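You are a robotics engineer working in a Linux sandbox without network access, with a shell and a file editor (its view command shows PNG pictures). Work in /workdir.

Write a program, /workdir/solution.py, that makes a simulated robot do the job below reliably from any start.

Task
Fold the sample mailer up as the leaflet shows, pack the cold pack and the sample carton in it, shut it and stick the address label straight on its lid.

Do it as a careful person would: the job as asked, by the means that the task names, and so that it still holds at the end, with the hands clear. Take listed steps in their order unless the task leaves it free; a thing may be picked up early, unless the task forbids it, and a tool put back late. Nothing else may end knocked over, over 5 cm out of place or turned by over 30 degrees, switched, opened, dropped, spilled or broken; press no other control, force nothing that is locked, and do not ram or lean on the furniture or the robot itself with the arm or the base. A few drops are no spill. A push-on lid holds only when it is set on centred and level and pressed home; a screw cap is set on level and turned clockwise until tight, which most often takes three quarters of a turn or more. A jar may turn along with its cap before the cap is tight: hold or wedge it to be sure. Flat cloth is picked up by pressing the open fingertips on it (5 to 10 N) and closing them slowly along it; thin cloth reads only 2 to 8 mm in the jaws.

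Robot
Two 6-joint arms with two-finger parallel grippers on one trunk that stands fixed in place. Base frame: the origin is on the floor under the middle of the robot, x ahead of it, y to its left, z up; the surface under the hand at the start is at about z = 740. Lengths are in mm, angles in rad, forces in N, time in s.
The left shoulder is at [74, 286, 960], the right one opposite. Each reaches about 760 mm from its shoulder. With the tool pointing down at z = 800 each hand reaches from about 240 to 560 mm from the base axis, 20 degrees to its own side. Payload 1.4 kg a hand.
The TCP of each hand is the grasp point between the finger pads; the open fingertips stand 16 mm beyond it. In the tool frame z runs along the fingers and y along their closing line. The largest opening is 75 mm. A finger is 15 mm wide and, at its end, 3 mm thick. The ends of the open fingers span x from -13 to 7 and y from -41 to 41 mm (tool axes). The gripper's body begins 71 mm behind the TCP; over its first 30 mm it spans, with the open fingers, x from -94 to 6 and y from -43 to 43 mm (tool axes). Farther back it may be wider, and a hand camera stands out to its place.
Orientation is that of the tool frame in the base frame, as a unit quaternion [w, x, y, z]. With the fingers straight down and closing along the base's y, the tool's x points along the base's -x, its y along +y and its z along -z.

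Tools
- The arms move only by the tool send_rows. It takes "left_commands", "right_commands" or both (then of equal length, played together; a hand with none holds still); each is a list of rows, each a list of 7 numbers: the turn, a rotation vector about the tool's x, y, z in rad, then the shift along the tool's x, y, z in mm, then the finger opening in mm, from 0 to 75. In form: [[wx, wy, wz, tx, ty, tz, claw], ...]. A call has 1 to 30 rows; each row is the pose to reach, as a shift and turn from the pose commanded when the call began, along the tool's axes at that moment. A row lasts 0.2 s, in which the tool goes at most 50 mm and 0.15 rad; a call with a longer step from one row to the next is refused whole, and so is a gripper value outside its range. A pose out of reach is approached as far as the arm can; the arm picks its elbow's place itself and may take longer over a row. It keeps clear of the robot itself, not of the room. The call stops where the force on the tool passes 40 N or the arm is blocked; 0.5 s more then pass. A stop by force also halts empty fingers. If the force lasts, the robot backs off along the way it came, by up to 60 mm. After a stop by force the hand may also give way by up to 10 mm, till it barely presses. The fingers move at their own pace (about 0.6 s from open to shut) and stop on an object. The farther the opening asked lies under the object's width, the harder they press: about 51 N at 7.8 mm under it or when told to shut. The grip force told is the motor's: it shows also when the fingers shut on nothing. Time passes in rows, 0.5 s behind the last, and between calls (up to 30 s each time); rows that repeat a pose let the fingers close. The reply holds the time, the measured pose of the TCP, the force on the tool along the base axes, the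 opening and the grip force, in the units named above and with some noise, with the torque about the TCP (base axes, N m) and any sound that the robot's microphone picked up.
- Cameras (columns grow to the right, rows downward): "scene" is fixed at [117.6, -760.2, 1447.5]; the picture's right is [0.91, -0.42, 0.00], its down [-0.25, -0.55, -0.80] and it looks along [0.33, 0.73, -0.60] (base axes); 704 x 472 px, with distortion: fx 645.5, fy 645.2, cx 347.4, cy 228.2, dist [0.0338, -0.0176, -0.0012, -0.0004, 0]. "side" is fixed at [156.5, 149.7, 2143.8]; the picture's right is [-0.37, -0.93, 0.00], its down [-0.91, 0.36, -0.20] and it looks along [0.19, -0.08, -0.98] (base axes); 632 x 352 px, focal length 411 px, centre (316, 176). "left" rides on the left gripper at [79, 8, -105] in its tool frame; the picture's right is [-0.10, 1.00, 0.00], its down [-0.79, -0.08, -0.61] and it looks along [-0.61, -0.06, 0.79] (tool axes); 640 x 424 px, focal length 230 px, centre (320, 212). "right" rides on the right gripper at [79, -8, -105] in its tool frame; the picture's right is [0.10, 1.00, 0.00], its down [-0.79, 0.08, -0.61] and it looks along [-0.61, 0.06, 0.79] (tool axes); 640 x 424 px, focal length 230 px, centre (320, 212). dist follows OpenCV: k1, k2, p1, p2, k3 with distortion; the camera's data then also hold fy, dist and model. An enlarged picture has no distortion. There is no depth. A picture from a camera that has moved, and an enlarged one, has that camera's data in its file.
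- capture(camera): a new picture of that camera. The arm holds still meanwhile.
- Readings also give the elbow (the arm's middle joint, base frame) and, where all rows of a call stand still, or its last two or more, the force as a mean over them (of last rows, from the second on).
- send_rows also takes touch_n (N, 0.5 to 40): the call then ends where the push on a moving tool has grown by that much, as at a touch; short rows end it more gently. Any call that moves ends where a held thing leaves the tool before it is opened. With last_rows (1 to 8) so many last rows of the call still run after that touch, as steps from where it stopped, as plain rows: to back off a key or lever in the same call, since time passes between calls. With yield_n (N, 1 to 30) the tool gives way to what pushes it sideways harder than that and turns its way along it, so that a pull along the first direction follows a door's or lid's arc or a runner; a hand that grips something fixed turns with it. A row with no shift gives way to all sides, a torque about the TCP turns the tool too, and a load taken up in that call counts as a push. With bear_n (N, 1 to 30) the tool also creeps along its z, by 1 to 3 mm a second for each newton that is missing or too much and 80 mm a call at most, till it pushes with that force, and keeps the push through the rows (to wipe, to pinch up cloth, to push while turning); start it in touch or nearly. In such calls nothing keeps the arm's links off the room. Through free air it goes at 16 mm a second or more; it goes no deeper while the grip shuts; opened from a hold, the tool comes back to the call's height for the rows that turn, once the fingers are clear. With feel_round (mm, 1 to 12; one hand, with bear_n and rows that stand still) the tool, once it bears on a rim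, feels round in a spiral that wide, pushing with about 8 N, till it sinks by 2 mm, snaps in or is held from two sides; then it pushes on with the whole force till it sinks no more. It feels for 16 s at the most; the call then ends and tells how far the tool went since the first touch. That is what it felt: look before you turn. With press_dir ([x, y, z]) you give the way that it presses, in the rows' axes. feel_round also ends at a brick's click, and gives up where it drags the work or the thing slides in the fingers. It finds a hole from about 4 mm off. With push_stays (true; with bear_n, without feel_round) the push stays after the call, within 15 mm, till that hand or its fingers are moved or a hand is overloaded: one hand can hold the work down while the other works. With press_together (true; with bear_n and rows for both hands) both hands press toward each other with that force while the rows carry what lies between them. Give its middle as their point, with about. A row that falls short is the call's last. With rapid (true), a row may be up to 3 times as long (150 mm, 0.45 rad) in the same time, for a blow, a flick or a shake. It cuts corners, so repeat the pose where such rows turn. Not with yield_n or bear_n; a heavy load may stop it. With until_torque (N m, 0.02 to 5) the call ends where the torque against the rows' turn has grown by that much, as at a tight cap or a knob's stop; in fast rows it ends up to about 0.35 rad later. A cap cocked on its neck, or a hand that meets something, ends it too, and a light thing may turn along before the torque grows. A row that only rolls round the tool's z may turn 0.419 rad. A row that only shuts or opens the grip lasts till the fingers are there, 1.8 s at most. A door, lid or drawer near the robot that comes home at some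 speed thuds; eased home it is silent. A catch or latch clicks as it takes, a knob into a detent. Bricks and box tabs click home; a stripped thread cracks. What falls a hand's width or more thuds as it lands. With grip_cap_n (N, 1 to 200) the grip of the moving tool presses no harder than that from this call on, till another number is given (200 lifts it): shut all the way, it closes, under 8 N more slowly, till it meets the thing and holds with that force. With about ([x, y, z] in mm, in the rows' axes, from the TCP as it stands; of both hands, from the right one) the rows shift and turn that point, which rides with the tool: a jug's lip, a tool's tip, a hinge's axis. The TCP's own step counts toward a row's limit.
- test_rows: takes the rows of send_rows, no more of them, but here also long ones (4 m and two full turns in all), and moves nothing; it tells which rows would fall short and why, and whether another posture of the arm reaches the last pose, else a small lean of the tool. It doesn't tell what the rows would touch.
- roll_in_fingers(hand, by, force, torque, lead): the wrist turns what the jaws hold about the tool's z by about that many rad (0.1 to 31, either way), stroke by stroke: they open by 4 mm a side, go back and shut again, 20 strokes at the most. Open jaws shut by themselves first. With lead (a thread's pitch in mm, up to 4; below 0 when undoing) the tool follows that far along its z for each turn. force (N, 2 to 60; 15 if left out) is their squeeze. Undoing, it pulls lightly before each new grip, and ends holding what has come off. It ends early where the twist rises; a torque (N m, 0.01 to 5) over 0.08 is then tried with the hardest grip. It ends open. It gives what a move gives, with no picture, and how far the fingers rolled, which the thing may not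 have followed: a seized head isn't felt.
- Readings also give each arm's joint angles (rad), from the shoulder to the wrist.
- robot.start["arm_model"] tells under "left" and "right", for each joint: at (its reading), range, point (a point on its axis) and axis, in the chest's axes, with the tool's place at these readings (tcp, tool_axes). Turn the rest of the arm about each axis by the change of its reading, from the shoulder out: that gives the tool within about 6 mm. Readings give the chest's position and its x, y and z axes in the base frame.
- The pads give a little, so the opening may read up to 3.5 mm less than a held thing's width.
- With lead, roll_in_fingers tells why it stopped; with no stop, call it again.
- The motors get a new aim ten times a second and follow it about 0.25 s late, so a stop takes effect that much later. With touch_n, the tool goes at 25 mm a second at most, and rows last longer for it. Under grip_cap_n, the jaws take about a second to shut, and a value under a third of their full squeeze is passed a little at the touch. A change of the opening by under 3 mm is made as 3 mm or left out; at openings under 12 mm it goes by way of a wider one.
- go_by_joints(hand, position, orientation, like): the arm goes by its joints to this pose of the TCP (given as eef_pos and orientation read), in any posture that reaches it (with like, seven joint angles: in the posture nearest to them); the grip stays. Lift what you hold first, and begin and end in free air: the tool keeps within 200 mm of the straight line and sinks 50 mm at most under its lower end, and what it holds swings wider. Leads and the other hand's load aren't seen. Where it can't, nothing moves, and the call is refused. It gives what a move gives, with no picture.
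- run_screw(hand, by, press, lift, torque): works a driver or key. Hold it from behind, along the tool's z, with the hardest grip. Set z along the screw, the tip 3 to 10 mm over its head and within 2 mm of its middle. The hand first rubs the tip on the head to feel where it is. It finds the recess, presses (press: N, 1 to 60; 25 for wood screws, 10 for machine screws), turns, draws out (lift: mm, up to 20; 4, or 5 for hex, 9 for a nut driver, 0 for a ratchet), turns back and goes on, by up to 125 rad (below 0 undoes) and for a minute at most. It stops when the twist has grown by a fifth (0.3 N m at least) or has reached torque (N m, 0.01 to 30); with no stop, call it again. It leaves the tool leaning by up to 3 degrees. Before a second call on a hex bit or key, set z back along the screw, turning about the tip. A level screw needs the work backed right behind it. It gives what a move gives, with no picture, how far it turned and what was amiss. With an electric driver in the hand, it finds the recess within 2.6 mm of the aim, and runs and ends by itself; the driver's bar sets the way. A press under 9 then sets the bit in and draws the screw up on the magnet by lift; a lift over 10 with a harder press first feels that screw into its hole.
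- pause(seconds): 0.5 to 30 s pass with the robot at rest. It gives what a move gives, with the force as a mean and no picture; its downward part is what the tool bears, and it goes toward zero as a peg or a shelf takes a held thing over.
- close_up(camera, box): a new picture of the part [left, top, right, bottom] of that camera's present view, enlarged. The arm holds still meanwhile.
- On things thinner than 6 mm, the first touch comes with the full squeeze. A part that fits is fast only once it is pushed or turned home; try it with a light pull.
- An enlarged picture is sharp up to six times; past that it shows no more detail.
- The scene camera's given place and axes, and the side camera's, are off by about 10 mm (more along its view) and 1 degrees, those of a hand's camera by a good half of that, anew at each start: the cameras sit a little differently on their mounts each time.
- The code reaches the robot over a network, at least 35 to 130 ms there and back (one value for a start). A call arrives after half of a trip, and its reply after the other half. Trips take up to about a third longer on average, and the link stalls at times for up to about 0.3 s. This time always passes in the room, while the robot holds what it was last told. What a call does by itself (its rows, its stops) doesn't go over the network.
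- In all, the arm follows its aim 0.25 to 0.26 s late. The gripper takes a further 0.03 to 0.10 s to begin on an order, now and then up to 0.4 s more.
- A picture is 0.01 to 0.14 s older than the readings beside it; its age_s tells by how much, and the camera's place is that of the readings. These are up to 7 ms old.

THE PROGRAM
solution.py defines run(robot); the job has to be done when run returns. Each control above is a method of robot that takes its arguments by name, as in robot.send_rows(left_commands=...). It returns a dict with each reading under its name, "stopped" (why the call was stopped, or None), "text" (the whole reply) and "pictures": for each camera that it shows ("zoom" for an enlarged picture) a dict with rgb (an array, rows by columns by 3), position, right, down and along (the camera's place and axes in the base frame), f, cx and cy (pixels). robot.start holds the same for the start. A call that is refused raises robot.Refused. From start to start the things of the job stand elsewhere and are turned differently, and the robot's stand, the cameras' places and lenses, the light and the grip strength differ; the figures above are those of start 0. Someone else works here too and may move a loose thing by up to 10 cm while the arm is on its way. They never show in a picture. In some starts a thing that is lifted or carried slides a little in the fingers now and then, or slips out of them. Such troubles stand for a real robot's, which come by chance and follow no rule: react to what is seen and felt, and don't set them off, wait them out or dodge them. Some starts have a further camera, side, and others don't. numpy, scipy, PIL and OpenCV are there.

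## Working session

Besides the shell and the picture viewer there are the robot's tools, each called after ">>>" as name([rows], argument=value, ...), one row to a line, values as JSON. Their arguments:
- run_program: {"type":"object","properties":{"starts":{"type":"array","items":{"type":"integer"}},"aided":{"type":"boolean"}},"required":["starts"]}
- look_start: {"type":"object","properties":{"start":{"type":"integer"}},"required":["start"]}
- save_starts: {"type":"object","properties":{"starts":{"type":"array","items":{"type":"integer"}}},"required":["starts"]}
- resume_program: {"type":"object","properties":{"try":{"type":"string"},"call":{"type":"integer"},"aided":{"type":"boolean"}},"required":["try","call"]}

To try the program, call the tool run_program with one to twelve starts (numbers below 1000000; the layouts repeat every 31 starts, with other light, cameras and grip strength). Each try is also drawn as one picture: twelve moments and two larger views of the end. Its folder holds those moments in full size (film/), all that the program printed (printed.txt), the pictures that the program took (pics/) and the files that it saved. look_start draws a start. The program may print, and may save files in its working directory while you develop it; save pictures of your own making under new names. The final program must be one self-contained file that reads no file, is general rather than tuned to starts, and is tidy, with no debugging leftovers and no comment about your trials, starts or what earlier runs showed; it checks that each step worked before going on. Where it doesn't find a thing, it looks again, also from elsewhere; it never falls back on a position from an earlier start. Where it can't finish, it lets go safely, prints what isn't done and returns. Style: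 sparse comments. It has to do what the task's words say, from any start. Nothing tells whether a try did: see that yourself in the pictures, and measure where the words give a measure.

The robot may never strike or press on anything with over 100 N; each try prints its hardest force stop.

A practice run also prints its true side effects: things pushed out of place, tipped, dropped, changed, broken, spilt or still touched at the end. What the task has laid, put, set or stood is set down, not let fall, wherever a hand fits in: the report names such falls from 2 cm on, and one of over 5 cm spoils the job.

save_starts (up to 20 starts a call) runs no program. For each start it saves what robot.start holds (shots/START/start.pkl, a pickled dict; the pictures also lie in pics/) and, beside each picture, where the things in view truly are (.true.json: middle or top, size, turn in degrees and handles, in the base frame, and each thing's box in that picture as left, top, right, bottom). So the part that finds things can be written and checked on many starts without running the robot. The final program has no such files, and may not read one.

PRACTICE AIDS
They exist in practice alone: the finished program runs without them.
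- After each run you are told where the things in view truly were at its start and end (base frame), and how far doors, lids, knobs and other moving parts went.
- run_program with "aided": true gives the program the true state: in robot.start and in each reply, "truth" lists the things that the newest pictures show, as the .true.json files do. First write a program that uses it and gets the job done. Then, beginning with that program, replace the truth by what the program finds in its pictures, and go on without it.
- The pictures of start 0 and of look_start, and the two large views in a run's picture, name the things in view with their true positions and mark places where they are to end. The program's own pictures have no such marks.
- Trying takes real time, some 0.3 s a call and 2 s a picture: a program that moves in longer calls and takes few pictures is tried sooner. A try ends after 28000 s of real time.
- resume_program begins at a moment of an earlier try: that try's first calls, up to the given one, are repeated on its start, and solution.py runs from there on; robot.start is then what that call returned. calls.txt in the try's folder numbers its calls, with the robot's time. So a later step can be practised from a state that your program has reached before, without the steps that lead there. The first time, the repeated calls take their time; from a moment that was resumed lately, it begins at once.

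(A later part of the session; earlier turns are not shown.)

View /tmp/m.png

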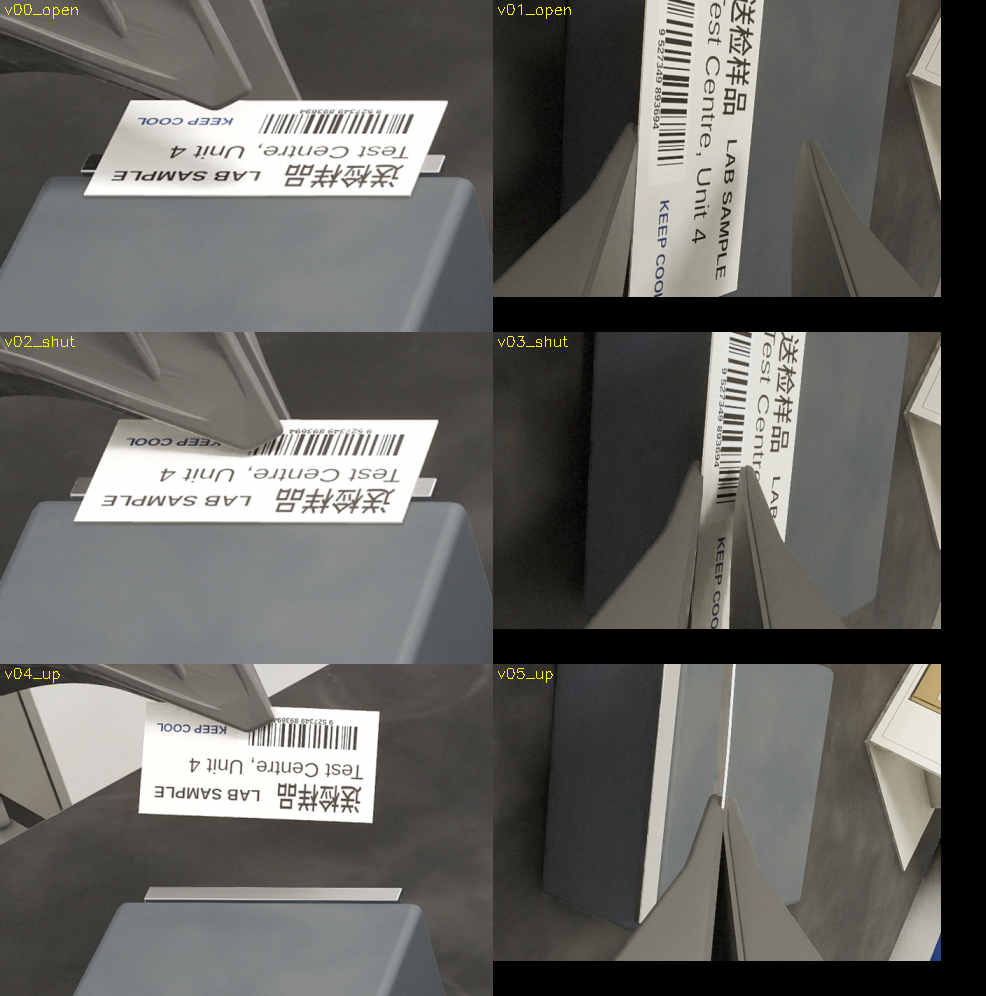

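```bash
cd /workdir; wc -l src/*.py dev/*.py; cat src/a_geom.py src/b_arm.py
```

```text
   185 src/a_geom.py
   180 src/b_arm.py
   168 src/c_vis.py
    93 src/d_cal.py
    71 src/e_box.py
   150 src/f_room.py
    74 src/f_way.py
    91 src/g_bench.py
    14 dev/beam.py
    35 dev/bot0.py
     8 dev/build.py
    30 dev/calfit.py
    40 dev/calfit2.py
    18 dev/chk.py
   189 dev/common.py
    46 dev/dry.py
    37 dev/e1.py
    13 dev/e10.py
    20 dev/e11.py
    14 dev/e12.py
    13 dev/e13.py
    17 dev/e14.py
    22 dev/e15.py
    15 dev/e16.py
    14 dev/e17.py
    19 dev/e18.py
    37 dev/e19.py
    21 dev/e2.py
    22 dev/e20.py
    31 dev/e21.py
    31 dev/e22.py
    16 dev/e23.py
    10 dev/e24.py
    17 dev/e25.py
    11 dev/e26.py
    12 dev/e27.py
    25 dev/e28.py
    19 dev/e29.py
    26 dev/e3.py
    16 dev/e30.py
    17 dev/e31.py
    10 dev/e32.py
     6 dev/e33.py
    10 dev/e34.py
    23 dev/e35.py
     9 dev/e36.py
     4 dev/e37.py
     8 dev/e38.py
    14 dev/e39.py
    19 dev/e4.py
    30 dev/e5.py
    20 dev/e6.py
    18 dev/e7.py
    19 dev/e8.py
    41 dev/e9.py
    19 dev/fr.py
   102 dev/harness.py
    40 dev/kin.py
    16 dev/kin0.py
    26 dev/lay.py
   124 dev/lib0.py
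    13 dev/mont.py
    46 dev/opt.py
    36 dev/outline.py
    15 dev/rect.py
    10 dev/t_find.py
    20 dev/t_items.py
    26 dev/t_push.py
    12 dev/tri.py
    49 dev/vis0.py
  2672 total
"""Folds the sample mailer, packs it, shuts it and sticks the address label on its lid."""
import cv2
import numpy as np
from scipy.optimize import least_squares
from scipy.sparse.csgraph import dijkstra
from scipy.spatial.transform import Rotation

HANDS = ("left", "right")
SIDE = {"left": 1, "right": -1}
TABLE = 740.0
CARD = 2.7


class Trouble(Exception):
    """A step that could not be done."""


# ---------------------------------------------------------------- geometry

def vec(*v):
    return np.array(v, float)


def unit(v):
    return np.asarray(v, float) / np.linalg.norm(v)


def rot(v):
    return cv2.Rodrigues(np.asarray(v, float))[0]


def rotvec(R):
    return Rotation.from_matrix(R).as_rotvec()


def rx(deg):
    return rot([np.radians(deg), 0, 0])


def ry(deg):
    return rot([0, np.radians(deg), 0])


def rz(deg):
    return rot([0, 0, np.radians(deg)])


def pose(R=np.eye(3), p=(0, 0, 0)):
    T = np.eye(4)
    T[:3, :3], T[:3, 3] = R, p
    return T


def shift(*p):
    return pose(p=p)


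def twist(v):
    return pose(rot(v[:3]), v[3:6])


def inv(T):
    return pose(T[:3, :3].T, -T[:3, :3].T @ T[:3, 3])


def tf(T, X):
    return np.asarray(X, float) @ T[:3, :3].T + T[:3, 3]


def flat(x, y, yaw, z=TABLE):
    return pose(rz(yaw), (x, y, z))


def yaw_of(T):
    return np.degrees(np.arctan2(T[1, 0], T[0, 0]))


def wrap(deg, period=360):
    return (deg + period / 2) % period - period / 2


def between(A, B, s):
    return pose(A[:3, :3] @ rot(s * rotvec(A[:3, :3].T @ B[:3, :3])), A[:3, 3] + s * (B[:3, 3] - A[:3, 3]))


def apart(A, B):
    return np.linalg.norm(B[:3, 3] - A[:3, 3]), np.linalg.norm(rotvec(A[:3, :3].T @ B[:3, :3]))


def line(A, B, step, turn=0.11):
    d, a = apart(A, B)
    n = max(1, int(np.ceil(max(d / step, a / turn))))
    return [between(A, B, (i + 1) / n) for i in range(n)]


# ---------------------------------------------------------------- arm kinematics
# Poses are those of the tip frame: tool axes, origin between the ends of the fingers.

LOW = vec(-2.583, -1.536, 0.035, -1.536, 0.035, -2.059)
HIGH = vec(3.019, 2.059, 3.054, 1.536, 3.107, 2.059)
Q0 = vec(0, 0, np.pi / 2, np.pi / 2, np.pi / 2, 0)
JOINTS = np.array([[0, 0, 0], [20, 0, 0], [20, 0, 264], [265, 0, 324], [265, 0, 250], [265, 0, 214.7]], float)
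MASSES = ((1, 1.47, (20, 0, 132)), (2, 0.98, (140, 0, 318)), (3, 0.47, (295, 0, 272)),
          (4, 0.40, (265, 0, 245)), (5, 0.65, (265, 0, 170)))
DOWN = np.diag([-1.0, 1.0, -1.0])
TIP = shift(0, 0, 16)
STIFFNESS = vec(80, 80, 80, 10, 10, 10)


def shoulder(hand):
    return vec(60, 300 * SIDE[hand], 960)


def links(hand, q):
    """The links' displacements from the reference posture, and the joints' points and axes."""
    s = SIDE[hand]
    axes = np.array([[0, 0, -s], [0, 1, 0], [0, 1, 0], [0, 1, 0], [s, 0, 0], [0, 0, s]], float)
    T, frames, points, dirs = pose(p=shoulder(hand)), [], [], []
    for P, axis, angle in zip(JOINTS, axes, q - Q0):
        points.append(tf(T, P))
        dirs.append(T[:3, :3] @ axis)
        R = rot(axis * angle)
        T = T @ pose(R, P - R @ P)
        frames.append(T)
    return frames, np.array(points), np.array(dirs)


def forward(hand, q):
    return links(hand, q)[0][-1] @ pose(DOWN, (221, 0, 67.7))


def inverse(hand, T):
    s, R = SIDE[hand], T[:3, :3]
    W = T[:3, 3] - 44 * R[:, 0] - 182.3 * R[:, 2] - shoulder(hand)
    azimuth = np.arctan2(W[1], W[0])
    L = rot([0, 0, -azimuth]) @ R @ DOWN
    pitch, lean, roll = np.arctan2(L[0, 2], L[2, 2]), -np.arcsin(np.clip(L[1, 2], -1, 1)), np.arctan2(L[1, 0], L[1, 1])
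    r, z = np.hypot(W[0], W[1]) - 20 + 74 * np.sin(pitch), W[2] + 74 * np.cos(pitch)
    upper, lower = 264, np.hypot(245, 60)
    cosine = (r * r + z * z - upper ** 2 - lower ** 2) / (2 * upper * lower)
    if abs(cosine) > 1:
        return None
    bend = np.arccos(cosine)
    q2 = np.arctan2(r, z) - np.arctan2(lower * np.sin(bend), upper + lower * np.cos(bend))
    q3 = bend - np.arctan2(245, 60)
    return vec(-s * azimuth, q2, q3, pitch - q2 - q3, s * lean, s * roll) + Q0


def margin(hand, T):
    """How far, in rad, the joints stay from their ends (and the elbow from straight) at this pose."""
    q = inverse(hand, T)
    return -1.0 if q is None else min((q - LOW).min(), (HIGH - q).min(), q[2] - 0.45)


def swing(hand, A, B):
    """The poses from A to B with all joints turning evenly."""
    a, b = inverse(hand, A), inverse(hand, B)
    if a is None or b is None:
        raise Trouble(f"the {hand} hand does not reach {B[:3, 3].round()}")
    n = int(max(abs(b - a).max() / 0.11, apart(A, B)[0] / 40)) + 1
    return [forward(hand, a + (b - a) * (i + 1) / n) for i in range(n)]


def gravity(hand, q):
    frames, points, dirs = links(hand, q)
    torque = np.zeros(6)
    for k, mass, centre in MASSES:
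        arm = tf(frames[k], centre) - points[:k + 1]
        torque[:k + 1] += 9.81e-3 * mass * (arm[:, 0] * dirs[:k + 1, 1] - arm[:, 1] * dirs[:k + 1, 0])
    return torque


def jacobian(hand, q):
    """Metres of tip travel per rad, one row a joint."""
    frames, points, dirs = links(hand, q)
    return np.cross(dirs, tf(frames[-1], (221, 0, 67.7)) - points) / 1000


def camera_mount(hand):
    s = SIDE[hand]
    z = unit([-0.6103, -0.0593 * s, 0.79])
    x = vec(-0.0973 * s, 0.9953, 0)
    x = unit(x - z * (x @ z))
    return pose(np.stack([x, np.cross(z, x), z], 1) @ rx(0.08), (79.1, 7.6 * s, -121.1))


# ---------------------------------------------------------------- motion

FLEX = np.radians([0, 0.05, 0.1, 0.38, 0.6, 0])
LASH = np.radians([0.175, 0.11, 0.03, 0.095, 0.125, 0.12])


class Arm:
    """One arm: its calibration, and commands that lead the joints by their friction."""

    def __init__(self, hand):
        self.hand = hand
        self.offsets = np.zeros(6)
        self.base = np.eye(4)
        self.mount = camera_mount(hand)
        self.friction = np.ones(6)
        self.bias = vec(0, -4, 2, 0, 0, 0) / 1000
        self.sense = np.zeros(6)
        self.claw = 75.0
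        self.q = self.aim = self.command = self.goal = None
        self.force = np.zeros(3)
        self.gap = 75.0

    def band(self, q):
        return self.friction * vec(7, 3 + 2.2 * abs(gravity(self.hand, q)[1]), 13, 15, 14.5, 15.5) / 1000

    def error(self, q, sense):
        return self.offsets + FLEX * gravity(self.hand, q) - LASH * sense

    def true(self, q=None):
        q = self.q if q is None else q
        return self.base @ forward(self.hand, q + self.error(q, self.sense))

    def solve(self, T):
        q = inverse(self.hand, inv(self.base) @ T)
        if q is None:
            raise Trouble(f"the {self.hand} hand does not reach {T[:3, 3].round()}")
        return q - self.error(q, 0)

    def lead(self, T, force):
        """The joint command that brings the tip to T and makes it push with the force."""
        q = self.solve(T)
        step = q + LASH * self.sense - self.aim
        self.sense = np.where(step * self.sense < -0.0015, -self.sense, np.where(self.sense == 0, np.sign(step), self.sense))
        q = q + LASH * self.sense
        self.aim = np.where((q - self.aim) * self.sense > 0, q, self.aim)
        self.goal, self.force = T, force
        push = jacobian(self.hand, q) @ force / STIFFNESS
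        return np.clip(q + self.band(q) * self.sense + self.bias + push, LOW + 0.005, HIGH - 0.005)

    def shortfall(self):
        """The force that would still be needed to bring the tip to its goal."""
        J = jacobian(self.hand, self.q)
        give = 1000 * J.T @ (J / STIFFNESS[:, None])
        return np.linalg.solve(give + 1.5 * np.eye(3), (self.goal - self.true())[:3, 3])

    def learn(self, travel):
        """Refines the friction of the joints that have just run freely."""
        lag = self.command - self.q
        wrong = lag - self.band(self.q) * self.sense - self.bias
        ran = (travel * self.sense > 0.02) & (abs(wrong) < 0.02)
        self.friction += np.where(ran, 0.15 * wrong * self.sense * self.friction / self.band(self.q), 0)
        self.bias += np.where(ran, 0.15 * wrong, 0)


class Rig:
    """Both arms and the cameras."""

    def __init__(self, robot):
        self.robot = robot
        self.arms = {hand: Arm(hand) for hand in HANDS}
        self.take(robot.start)
        for hand, arm in self.arms.items():
            arm.aim = arm.command = arm.q
            arm.goal = arm.true()

    def take(self, reply):
        self.reply = reply
        for hand, arm in self.arms.items():
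            arm.q = np.delete(reply[hand + "_joint angles"], 2)
            arm.gap = reply[hand + "_finger_gap"]

    def tip(self, hand):
        return self.arms[hand].true()

    def jump(self, hand, T):
        """Goes by the joints; this also tells the commanded pose anew."""
        arm = self.arms[hand]
        q = arm.solve(T)
        tcp = forward(hand, q) @ inv(TIP)
        self.take(self.robot.go_by_joints(
            hand=hand, position=tcp[:3, 3].tolist(), like=np.insert(q, 2, 0).tolist(),
            orientation=np.roll(Rotation.from_matrix(tcp[:3, :3]).as_quat(), 1).tolist()))
        arm.command, arm.aim, arm.goal, arm.force = q, arm.q, T, np.zeros(3)
        arm.sense = np.sign(q - arm.q)

    def send(self, commands, **options):
        """Plays joint commands, each with an opening, as rows of both hands together."""
        count = max(len(c) for c in commands.values())
        last = {hand: (self.arms[hand].command, self.arms[hand].claw) for hand in commands}
        steps = []
        for i in range(count):
            now = {hand: c[min(i, len(c) - 1)] for hand, c in commands.items()}
            spans = [apart(forward(h, last[h][0]) @ inv(TIP), forward(h, now[h][0]) @ inv(TIP)) for h in now]
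            n = int(max(max(d / 46, a / 0.138) for d, a in spans)) + 1
            for k in range(1, n + 1):
                steps.append({h: (last[h][0] + (now[h][0] - last[h][0]) * k / n, now[h][1]) for h in now})
            last = now
        for i in range(0, len(steps), 30):
            chunk, rows = steps[i:i + 30], {}
            for hand in commands:
                origin = TIP @ inv(forward(hand, self.arms[hand].command))
                moves = [(origin @ forward(hand, s[hand][0]) @ inv(TIP), s[hand][1]) for s in chunk]
                rows[hand + "_commands"] = [[*rotvec(D[:3, :3]).tolist(), *D[:3, 3].tolist(), float(c)] for D, c in moves]
            self.take(self.robot.send_rows(**rows, **options))
            for hand in commands:
                self.arms[hand].command, self.arms[hand].claw = chunk[-1][hand]
            if self.reply["stopped"]:
                print("stopped:", self.reply["stopped"])
                for hand in commands:
                    arm = self.arms[hand]
                    arm.command, arm.aim, arm.goal = arm.q, arm.q, arm.true()
                return False
        return True

    def follow(self, free=False, brace=None, **paths):
        """Moves each named hand through its legs, given as made by to(); the hand named as brace pushes back."""
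        options = paths.pop("options", {})
        commands, travel, pushes = {}, {}, []
        for hand, legs in paths.items():
            arm, rows, claw = self.arms[hand], [], self.arms[hand].claw
            arm.aim = arm.q if free else arm.aim
            for T, step, force, opening, hold in legs:
                T = arm.goal if T is None else T
                claw = claw if opening is None else opening
                begin = arm.force
                poses = line(arm.goal, T, step, min(0.11, 0.02 + 0.006 * step)) if step else swing(hand, arm.goal, T)
                poses = poses if len(poses) > 1 or np.linalg.norm(force - begin) < 4 else poses * 2
                for i, P in enumerate(poses):
                    rows.append((arm.lead(P, begin + (force - begin) * (i + 1) / len(poses)), claw))
                    pushes.append(arm.force)
                rows += rows[-1:] * hold
                pushes += pushes[-1:] * hold
            commands[hand] = rows
            travel[hand] = rows[-1][0] - rows[max(0, len(rows) - 4)][0]
        if brace:
            arm = self.arms[brace]
            commands[brace] = [(arm.lead(arm.goal, vec(*(-0.55 * push[:2]), arm.force[2])), arm.claw) for push in pushes]
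        done = self.send(commands, **options)
        if done and free:
            for hand in paths:
                self.arms[hand].learn(travel[hand])
        return done

    def settle(self, *hands, within=1.0, tries=3):
        """Takes out what is left of the error in free air."""
        for _ in range(tries):
            commands = {}
            for hand in hands:
                arm = self.arms[hand]
                if np.linalg.norm(arm.true()[:3, 3] - arm.goal[:3, 3]) < within:
                    continue
                left = arm.solve(arm.goal) + LASH * arm.sense - arm.q
                turn = (left * arm.sense < 0) & (abs(left) > 0.002)
                arm.sense = np.where(turn, -arm.sense, arm.sense)
                arm.aim = arm.solve(arm.goal) + LASH * arm.sense
                turned = arm.aim + 0.9 * arm.band(arm.q) * arm.sense + arm.bias
                commands[hand] = [(np.where(turn, turned, arm.command + np.clip(left, -0.02, 0.02)), arm.claw)] * 2
            if not commands or not self.send(commands):
                break

    def look(self, camera, box=None):
        reply = self.robot.close_up(camera=camera, box=box) if box else self.robot.capture(camera=camera)
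        return View(reply["pictures"]["zoom" if box else camera], camera, self.arms.get(camera))


def to(T=None, step=30, force=(0, 0, 0), claw=None, hold=0):
    """A leg of a path: its end, mm a row (0: by the joints), the push at its end, the opening, rows of rest."""
    return T, step, vec(*force), claw, hold
```

```bash
cd /workdir; cat src/c_vis.py src/d_cal.py
```

```text
# ---------------------------------------------------------------- pictures

class View:
    """A picture with its camera; a hand's camera stands where the arm's calibration puts it."""

    def __init__(self, picture, name, arm=None):
        self.name, self.rgb = name, picture["rgb"]
        self.focal = vec(picture["f"], picture.get("fy", picture["f"]))
        self.centre = vec(picture["cx"], picture["cy"]) - 0.5
        self.dist = picture.get("dist")
        U, _, V = np.linalg.svd(np.stack([picture[k] for k in ("right", "down", "along")], 1))
        self.pose = pose(U @ V, picture["position"])
        if arm:
            self.q = inverse(name, self.pose @ inv(camera_mount(name)))
            self.sense, self.gap = arm.sense.copy(), arm.gap
            self.tip = arm.true(self.q)
            self.pose = self.tip @ arm.mount

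    def pixels(self, X):
        """Pixels of points given in the camera's frame."""
        p = X[..., :2] / np.maximum(X[..., 2:], 1e-3)
        if self.dist is not None:
            k1, k2, p1, p2, k3 = self.dist
            x, y = p[..., 0], p[..., 1]
            r = np.minimum(x * x + y * y, 1.5)
            g = 1 + r * (k1 + r * (k2 + r * k3))
            p = np.stack([x * g + 2 * p1 * x * y + p2 * (r + 2 * x * x), y * g + p1 * (r + 2 * y * y) + 2 * p2 * x * y], -1)
        return p * self.focal + self.centre

    def project(self, X):
        return self.pixels(tf(inv(self.pose), X))

    def inside(self, uv, border=0):
        h, w = self.rgb.shape[:2]
        return (uv[..., 0] > border) & (uv[..., 0] < w - 1 - border) & (uv[..., 1] > border) & (uv[..., 1] < h - 1 - border)

    def card(self):
        r, g, b = np.moveaxis(cv2.GaussianBlur(self.rgb.astype(np.float32), (0, 0), 0.8), -1, 0)
        return ((r - b > 0.3 * r) & (r > 30) & (g > b) & (r > g)).astype(np.float32)


def sample(image, uv):
    m = np.clip(uv, -1e4, 1e4).reshape(len(uv), -1, 2).astype(np.float32)
    return cv2.remap(image, m[..., 0], m[..., 1], cv2.INTER_LINEAR).reshape(uv.shape[:-1] + image.shape[2:])


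def rectangle(x0, x1, y0, y1):
    return np.array([(x0, y0), (x0, y1), (x1, y1), (x1, y0)], float)


# The mailer's frame: origin under the middle of its floor, x to the right, y toward the lid.
HALF = [(0, -110.4), (4.2, -111.2), (7.8, -113.5), (10.2, -117.1), (11, -121.3), (86.3, -121.3), (86.3, -119.4),
        (115.1, -117.4), (140.4, -103.5), (140.4, -65.8), (138, -62), (141, -60.3), (152.8, -60.3), (152.8, -56),
        (220.1, -52.8), (220.1, -43), (222, -41), (222, -20), (220.1, -18.5), (220.1, 18.5), (222, 20), (222, 41),
        (220.1, 43), (220.1, 52.8), (152.8, 56), (152.8, 60.3), (141, 60.3), (138, 62), (140.4, 65.8),
        (140.4, 103.5), (115.1, 117.4), (86.3, 119.4), (86.3, 121.8), (82, 123.5), (86, 125.3), (94, 128.7),
        (104, 135.7), (114.2, 146.2), (123.8, 159.3), (131.8, 172.4), (131.8, 210.2), (78.4, 229.6), (78.3, 235.6),
        (73, 236.3), (73.1, 269), (71.5, 278.3), (66.8, 285.5), (59.3, 290.8), (51, 292.6)]
OUTLINE = np.array(HALF + [(-x, y) for x, y in HALF[:0:-1]])
SLOTS = [rectangle(x, x + 4.8, y, y + 24.7) for x in (79.7, -84.5) for y in (18.5, -43.2)]


def edge_points(polygons, step=4.0, shortest=6.0):
    """Points along the polygons' sides, each with its side's direction."""
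    points, directions = [], []
    for polygon in polygons:
        for a, b in zip(polygon, np.roll(polygon, -1, 0)):
            length = np.linalg.norm(b - a)
            if length >= shortest:
                n = max(1, int((length - 3) / step))
                for s in (np.arange(n) + 0.5) / n:
                    points.append(a + (b - a) * (1.5 + s * (length - 3)) / length)
                    directions.append((b - a) / length)
    return np.array(points), np.array(directions)


def table_grid(x0, x1, y0, y1, cell, z):
    x, y = np.meshgrid(np.arange(x0, x1, cell), np.arange(y0, y1, cell))
    return np.stack([x, y, np.full(x.shape, z)], -1)


def search_blank(views, near=None):
    """The flat blank's rough pose from the card's colour, and the share of it that was seen."""
    cell, half = 5.0, 64
    grid = table_grid(-150, 1100, -650, 750, cell, TABLE + CARD)
    seen = np.max([sample(v.card(), v.project(grid)) for v in views], 0)
    best = (-1, None)
    for yaw in range(0, 360, 3) if near is None else yaw_of(near) + np.arange(-30, 31, 3):
        shape = np.zeros((2 * half + 1,) * 2, np.float32)
        cv2.fillPoly(shape, [np.round(OUTLINE @ rz(yaw)[:2, :2].T / cell + half).astype(np.int32)], 1)
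        rim = cv2.dilate(shape, np.ones((9, 9), np.uint8)) - shape
        scores = cv2.matchTemplate(seen, (shape - rim) / shape.sum(), cv2.TM_CCORR)
        if near is not None:
            scores -= np.linalg.norm(grid[half:-half, half:-half, :2] - near[:2, 3], axis=-1) > 130
        _, score, _, (i, j) = cv2.minMaxLoc(scores)
        if score > best[0]:
            best = (score, flat(*grid[j + half, i + half, :2], yaw))
    return best[1], best[0]


def fit_blank(view, M, reaches=(30, 20, 12, 8, 5, 3, 3)):
    """Fits the flat blank's edges: its pose in the camera's frame, the fit's weight matrix, the edges matched."""
    P, D = edge_points([OUTLINE] + SLOTS)
    P, N, D = np.c_[P, np.full(len(P), CARD)], np.c_[D[:, 1], -D[:, 0], 0 * D[:, 0]], np.c_[D, 0 * D[:, 0]]
    rgb = view.rgb.astype(np.float32)
    red, tint = cv2.GaussianBlur(rgb[..., 0], (0, 0), 0.7), cv2.GaussianBlur(rgb[..., 0] - rgb[..., 2], (0, 0), 1)
    CM, rows = inv(view.pose) @ M, np.arange(len(P))
    for reach in reaches:
        u = view.pixels(tf(CM, P))
        n = (view.pixels(tf(CM, P + D)) - u) @ [[0, -1], [1, 0]]
        n *= (np.sign(np.sum(n * (view.pixels(tf(CM, P + N)) - u), 1)) / (np.linalg.norm(n, axis=1) + 1e-9))[:, None]
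        s = np.arange(-reach - 3, reach + 3.01, 0.5)
        a, c = (sample(image, u[:, None] + n[:, None] * s[:, None]) for image in (red, tint))
        drop = (a[:, 4:-8] - a[:, 8:-4]) * (c[:, :-12] > 0.22 * a[:, :-12])
        s = s[6:-6]
        k = np.argmax(drop * (1 - 0.3 * abs(s) / reach), 1)
        ok = view.inside(u, 4) & (drop[rows, k] > np.maximum(10, 0.2 * a[rows, k])) & (k > 0) & (k < len(s) - 1)
        if ok.sum() < 30:
            return CM, None, 0
        k = np.clip(k, 1, len(s) - 2)
        before, peak, after = drop[rows, k - 1], drop[rows, k], drop[rows, k + 1]
        found = u + n * (s[k] + 0.25 * np.clip((before - after) / np.minimum(before - 2 * peak + after, -1e-3), -2, 2))[:, None]
        for _ in range(5):
            def misses(v):
                return np.sum((view.pixels(tf(CM @ twist(v), P[ok])) - found[ok]) * n[ok], 1)
            r = misses(np.zeros(6))
            J = np.stack([(misses(e * 1e-4) - r) / 1e-4 for e in np.eye(6)], 1)
            w = 1 / (1 + (6 * r / reach) ** 2) ** 2
            A = J.T @ (J * w[:, None])
            CM = CM @ twist(-np.linalg.solve(A + np.diag([100] * 3 + [1e-3] * 3) * reach, J.T @ (w * r)))
    return CM, A, int(np.sum(abs(r) < 0.8))


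def find_blank(view, near):
    """The flat blank in a hand's picture: its pose in the camera's frame and that fit's weights, else None."""
    fits = [fit_blank(view, search_blank([view], near)[0]), fit_blank(view, near, (12, 8, 5, 3, 3))]
    CM, A, matched = max(fits, key=lambda fit: fit[2])
    return (CM, A) if matched >= 110 else None


def levelled(T):
    middle = tf(T, (0, 40, 0))
    return flat(*middle[:2], yaw_of(T)) @ shift(0, -40, 0)


def finger_ends(gap):
    return np.array([(5.5, s * (gap / 2 + 1.6), -0.8) for s in (-1, 1)])


def find_finger_ends(view, mount):
    """The pixels of the two open fingers' ends where they stand out against card, else None."""
    found, card = [], view.card()
    for u, v in np.round(view.pixels(tf(inv(mount), finger_ends(view.gap)))).astype(int):
        window = np.s_[v - 24:v + 24, u - 22:u + 22]
        red = cv2.resize(view.rgb[window][..., 0], None, fx=6, fy=6, interpolation=cv2.INTER_CUBIC)
        bright = np.median(red[np.kron(card[window], np.ones((6, 6))) > 0]) if card[window].mean() > 0.55 else 0
        _, labels, stats, _ = cv2.connectedComponentsWithStats((red < (bright + np.percentile(red, 3)) / 2).astype(np.uint8))
        reaching = [k for k in range(1, len(stats)) if stats[k, 1] + stats[k, 3] == len(red) and stats[k, 3] > 40]
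        if len(reaching) != 1 or stats[reaching[0], 1] < 18:
            return None
        top = stats[reaching[0], 1]
        if not 6 < np.sum(labels[top + 9] == reaching[0]) < 32:
            return None
        column = np.nonzero(labels[top + 6] == reaching[0])[0].mean()
        found.append(((column + 0.5) / 6 - 0.5 + u - 22, top / 6 - 0.5 + v - 24))
    return np.array(found)


# ---------------------------------------------------------------- calibration

def aimed(point, yaw=0.0, pitch=0.0, lean=0.0):
    """A tip pose: fingers down, leant outward by pitch and leftward by lean, then turned by yaw."""
    return pose(rz(yaw) @ ry(-pitch) @ rx(lean) @ DOWN, point)


def park(hand):
    return aimed((230, 470 * SIDE[hand], 940), 35 * SIDE[hand])


class Survey:
    """Calibrates both arms and their cameras on the flat blank, wherever it has lain."""

    def __init__(self, rig):
        self.rig, self.places, self.sights = rig, [], []
        self.unknowns = {hand: np.zeros(18) for hand in HANDS}

    def moved(self, M):
        self.places.append(vec(M[0, 3], M[1, 3], yaw_of(M)))

    def blank(self):
        return flat(*self.places[-1])

    def add(self, view):
        found = find_blank(view, self.blank())
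        if found is None:
            return False
        CM, A = found
        spread = 0.3 * np.linalg.inv(A) + np.diag([0.0012 ** 2] * 3 + [0.4 ** 2] * 3)
        ends = find_finger_ends(view, self.rig.arms[view.name].mount) if view.gap > 15 else None
        view.rgb = None
        self.sights.append((view, len(self.places) - 1, CM, np.linalg.cholesky(np.linalg.inv(spread)).T, ends))
        return True

    def apply(self, x):
        for k, hand in enumerate(HANDS):
            arm, u = self.rig.arms[hand], x[18 * k:18 * k + 18]
            self.unknowns[hand] = u
            arm.offsets, arm.mount = u[:6], camera_mount(hand) @ twist(u[6:12])
            arm.base = shift(*shoulder(hand)) @ twist(u[12:]) @ shift(*-shoulder(hand))
        self.places = list(x[36:].reshape(-1, 3))

    def solve(self):
        scale = np.tile([0.012, 0.012, 0.012, 0.025, 0.025, 0.025] + [0.008] * 3 + [4] * 3 + [0.005] * 3 + [4] * 3, 2)
        bent = [FLEX * gravity(v.name, v.q) - LASH * v.sense for v, *_ in self.sights]

        def misses(x):
            self.apply(x)
            out = [x[:36] / scale]
            for (view, place, CM, weight, ends), give in zip(self.sights, bent):
                arm = self.rig.arms[view.name]
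                camera = arm.base @ forward(view.name, view.q + arm.offsets + give) @ arm.mount
                E = inv(camera @ CM) @ flat(*self.places[place])
                out.append(weight @ np.r_[cv2.Rodrigues(E[:3, :3])[0].ravel(), E[:3, 3]])
                if ends is not None:
                    out.append((view.pixels(tf(inv(arm.mount), finger_ends(view.gap))) - ends).ravel() / 0.6)
            return np.concatenate(out)

        x = np.concatenate([self.unknowns[hand] for hand in HANDS] + self.places)
        fit = least_squares(misses, x, loss="soft_l1", f_scale=2, x_scale=np.r_[scale, np.ones(len(x) - 36)], max_nfev=15)
        self.apply(fit.x)
        for arm in self.rig.arms.values():
            arm.goal = arm.true(arm.aim)
        return np.sqrt(np.mean(fit.fun[36:] ** 2))

    def tour(self, hand, count):
        """Takes pictures of the blank from postures that differ as much as they can."""
        rig, rng = self.rig, np.random.default_rng(len(self.sights))
        centre = tf(self.blank(), (0, 50, 0))
        poses = []
        for _ in range(1500):
            point = centre + vec(rng.uniform(-170, 70), rng.uniform(-150, 150), rng.uniform(70, 130))
            T = aimed(point, rng.uniform(-90, 90) - 35 * SIDE[hand], rng.uniform(-15, 50), rng.uniform(-35, 35))
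            C = T @ camera_mount(hand)
            gaze = unit(C[:3, 2] - 0.25 * C[:3, 1])
            hit = C[:3, 3] + gaze * (TABLE - C[2, 3]) / gaze[2]
            corners = tf(T, [(-94, -60, -87), (-94, 60, -87), (95, 0, -125), (0, 0, 0)])
            if (gaze[2] < -0.65 and np.linalg.norm(hit - centre) < 90 and corners[:3, 2].min() > 850
                    and 190 < corners[:, 0].min() and corners[:, 0].max() < 580 and margin(hand, T) > 0.2
                    and corners[:, 1].min() > -170):
                poses.append(T)
        seen = [view.q for view, *_ in self.sights if view.name == hand] or [rig.arms[hand].q]
        for _ in range(count):
            poses.sort(key=lambda T: -min(np.linalg.norm(inverse(hand, T) - q) for q in seen))
            T = next((T for T in poses if min(margin(hand, P) for P in line(rig.arms[hand].goal, T, 40)) > 0.05), None)
            if T is None:
                break
            rig.follow(free=True, **{hand: [to(T, 40, claw=60, hold=2)]})
            seen.append(rig.arms[hand].q)
            self.add(rig.look(hand))
```

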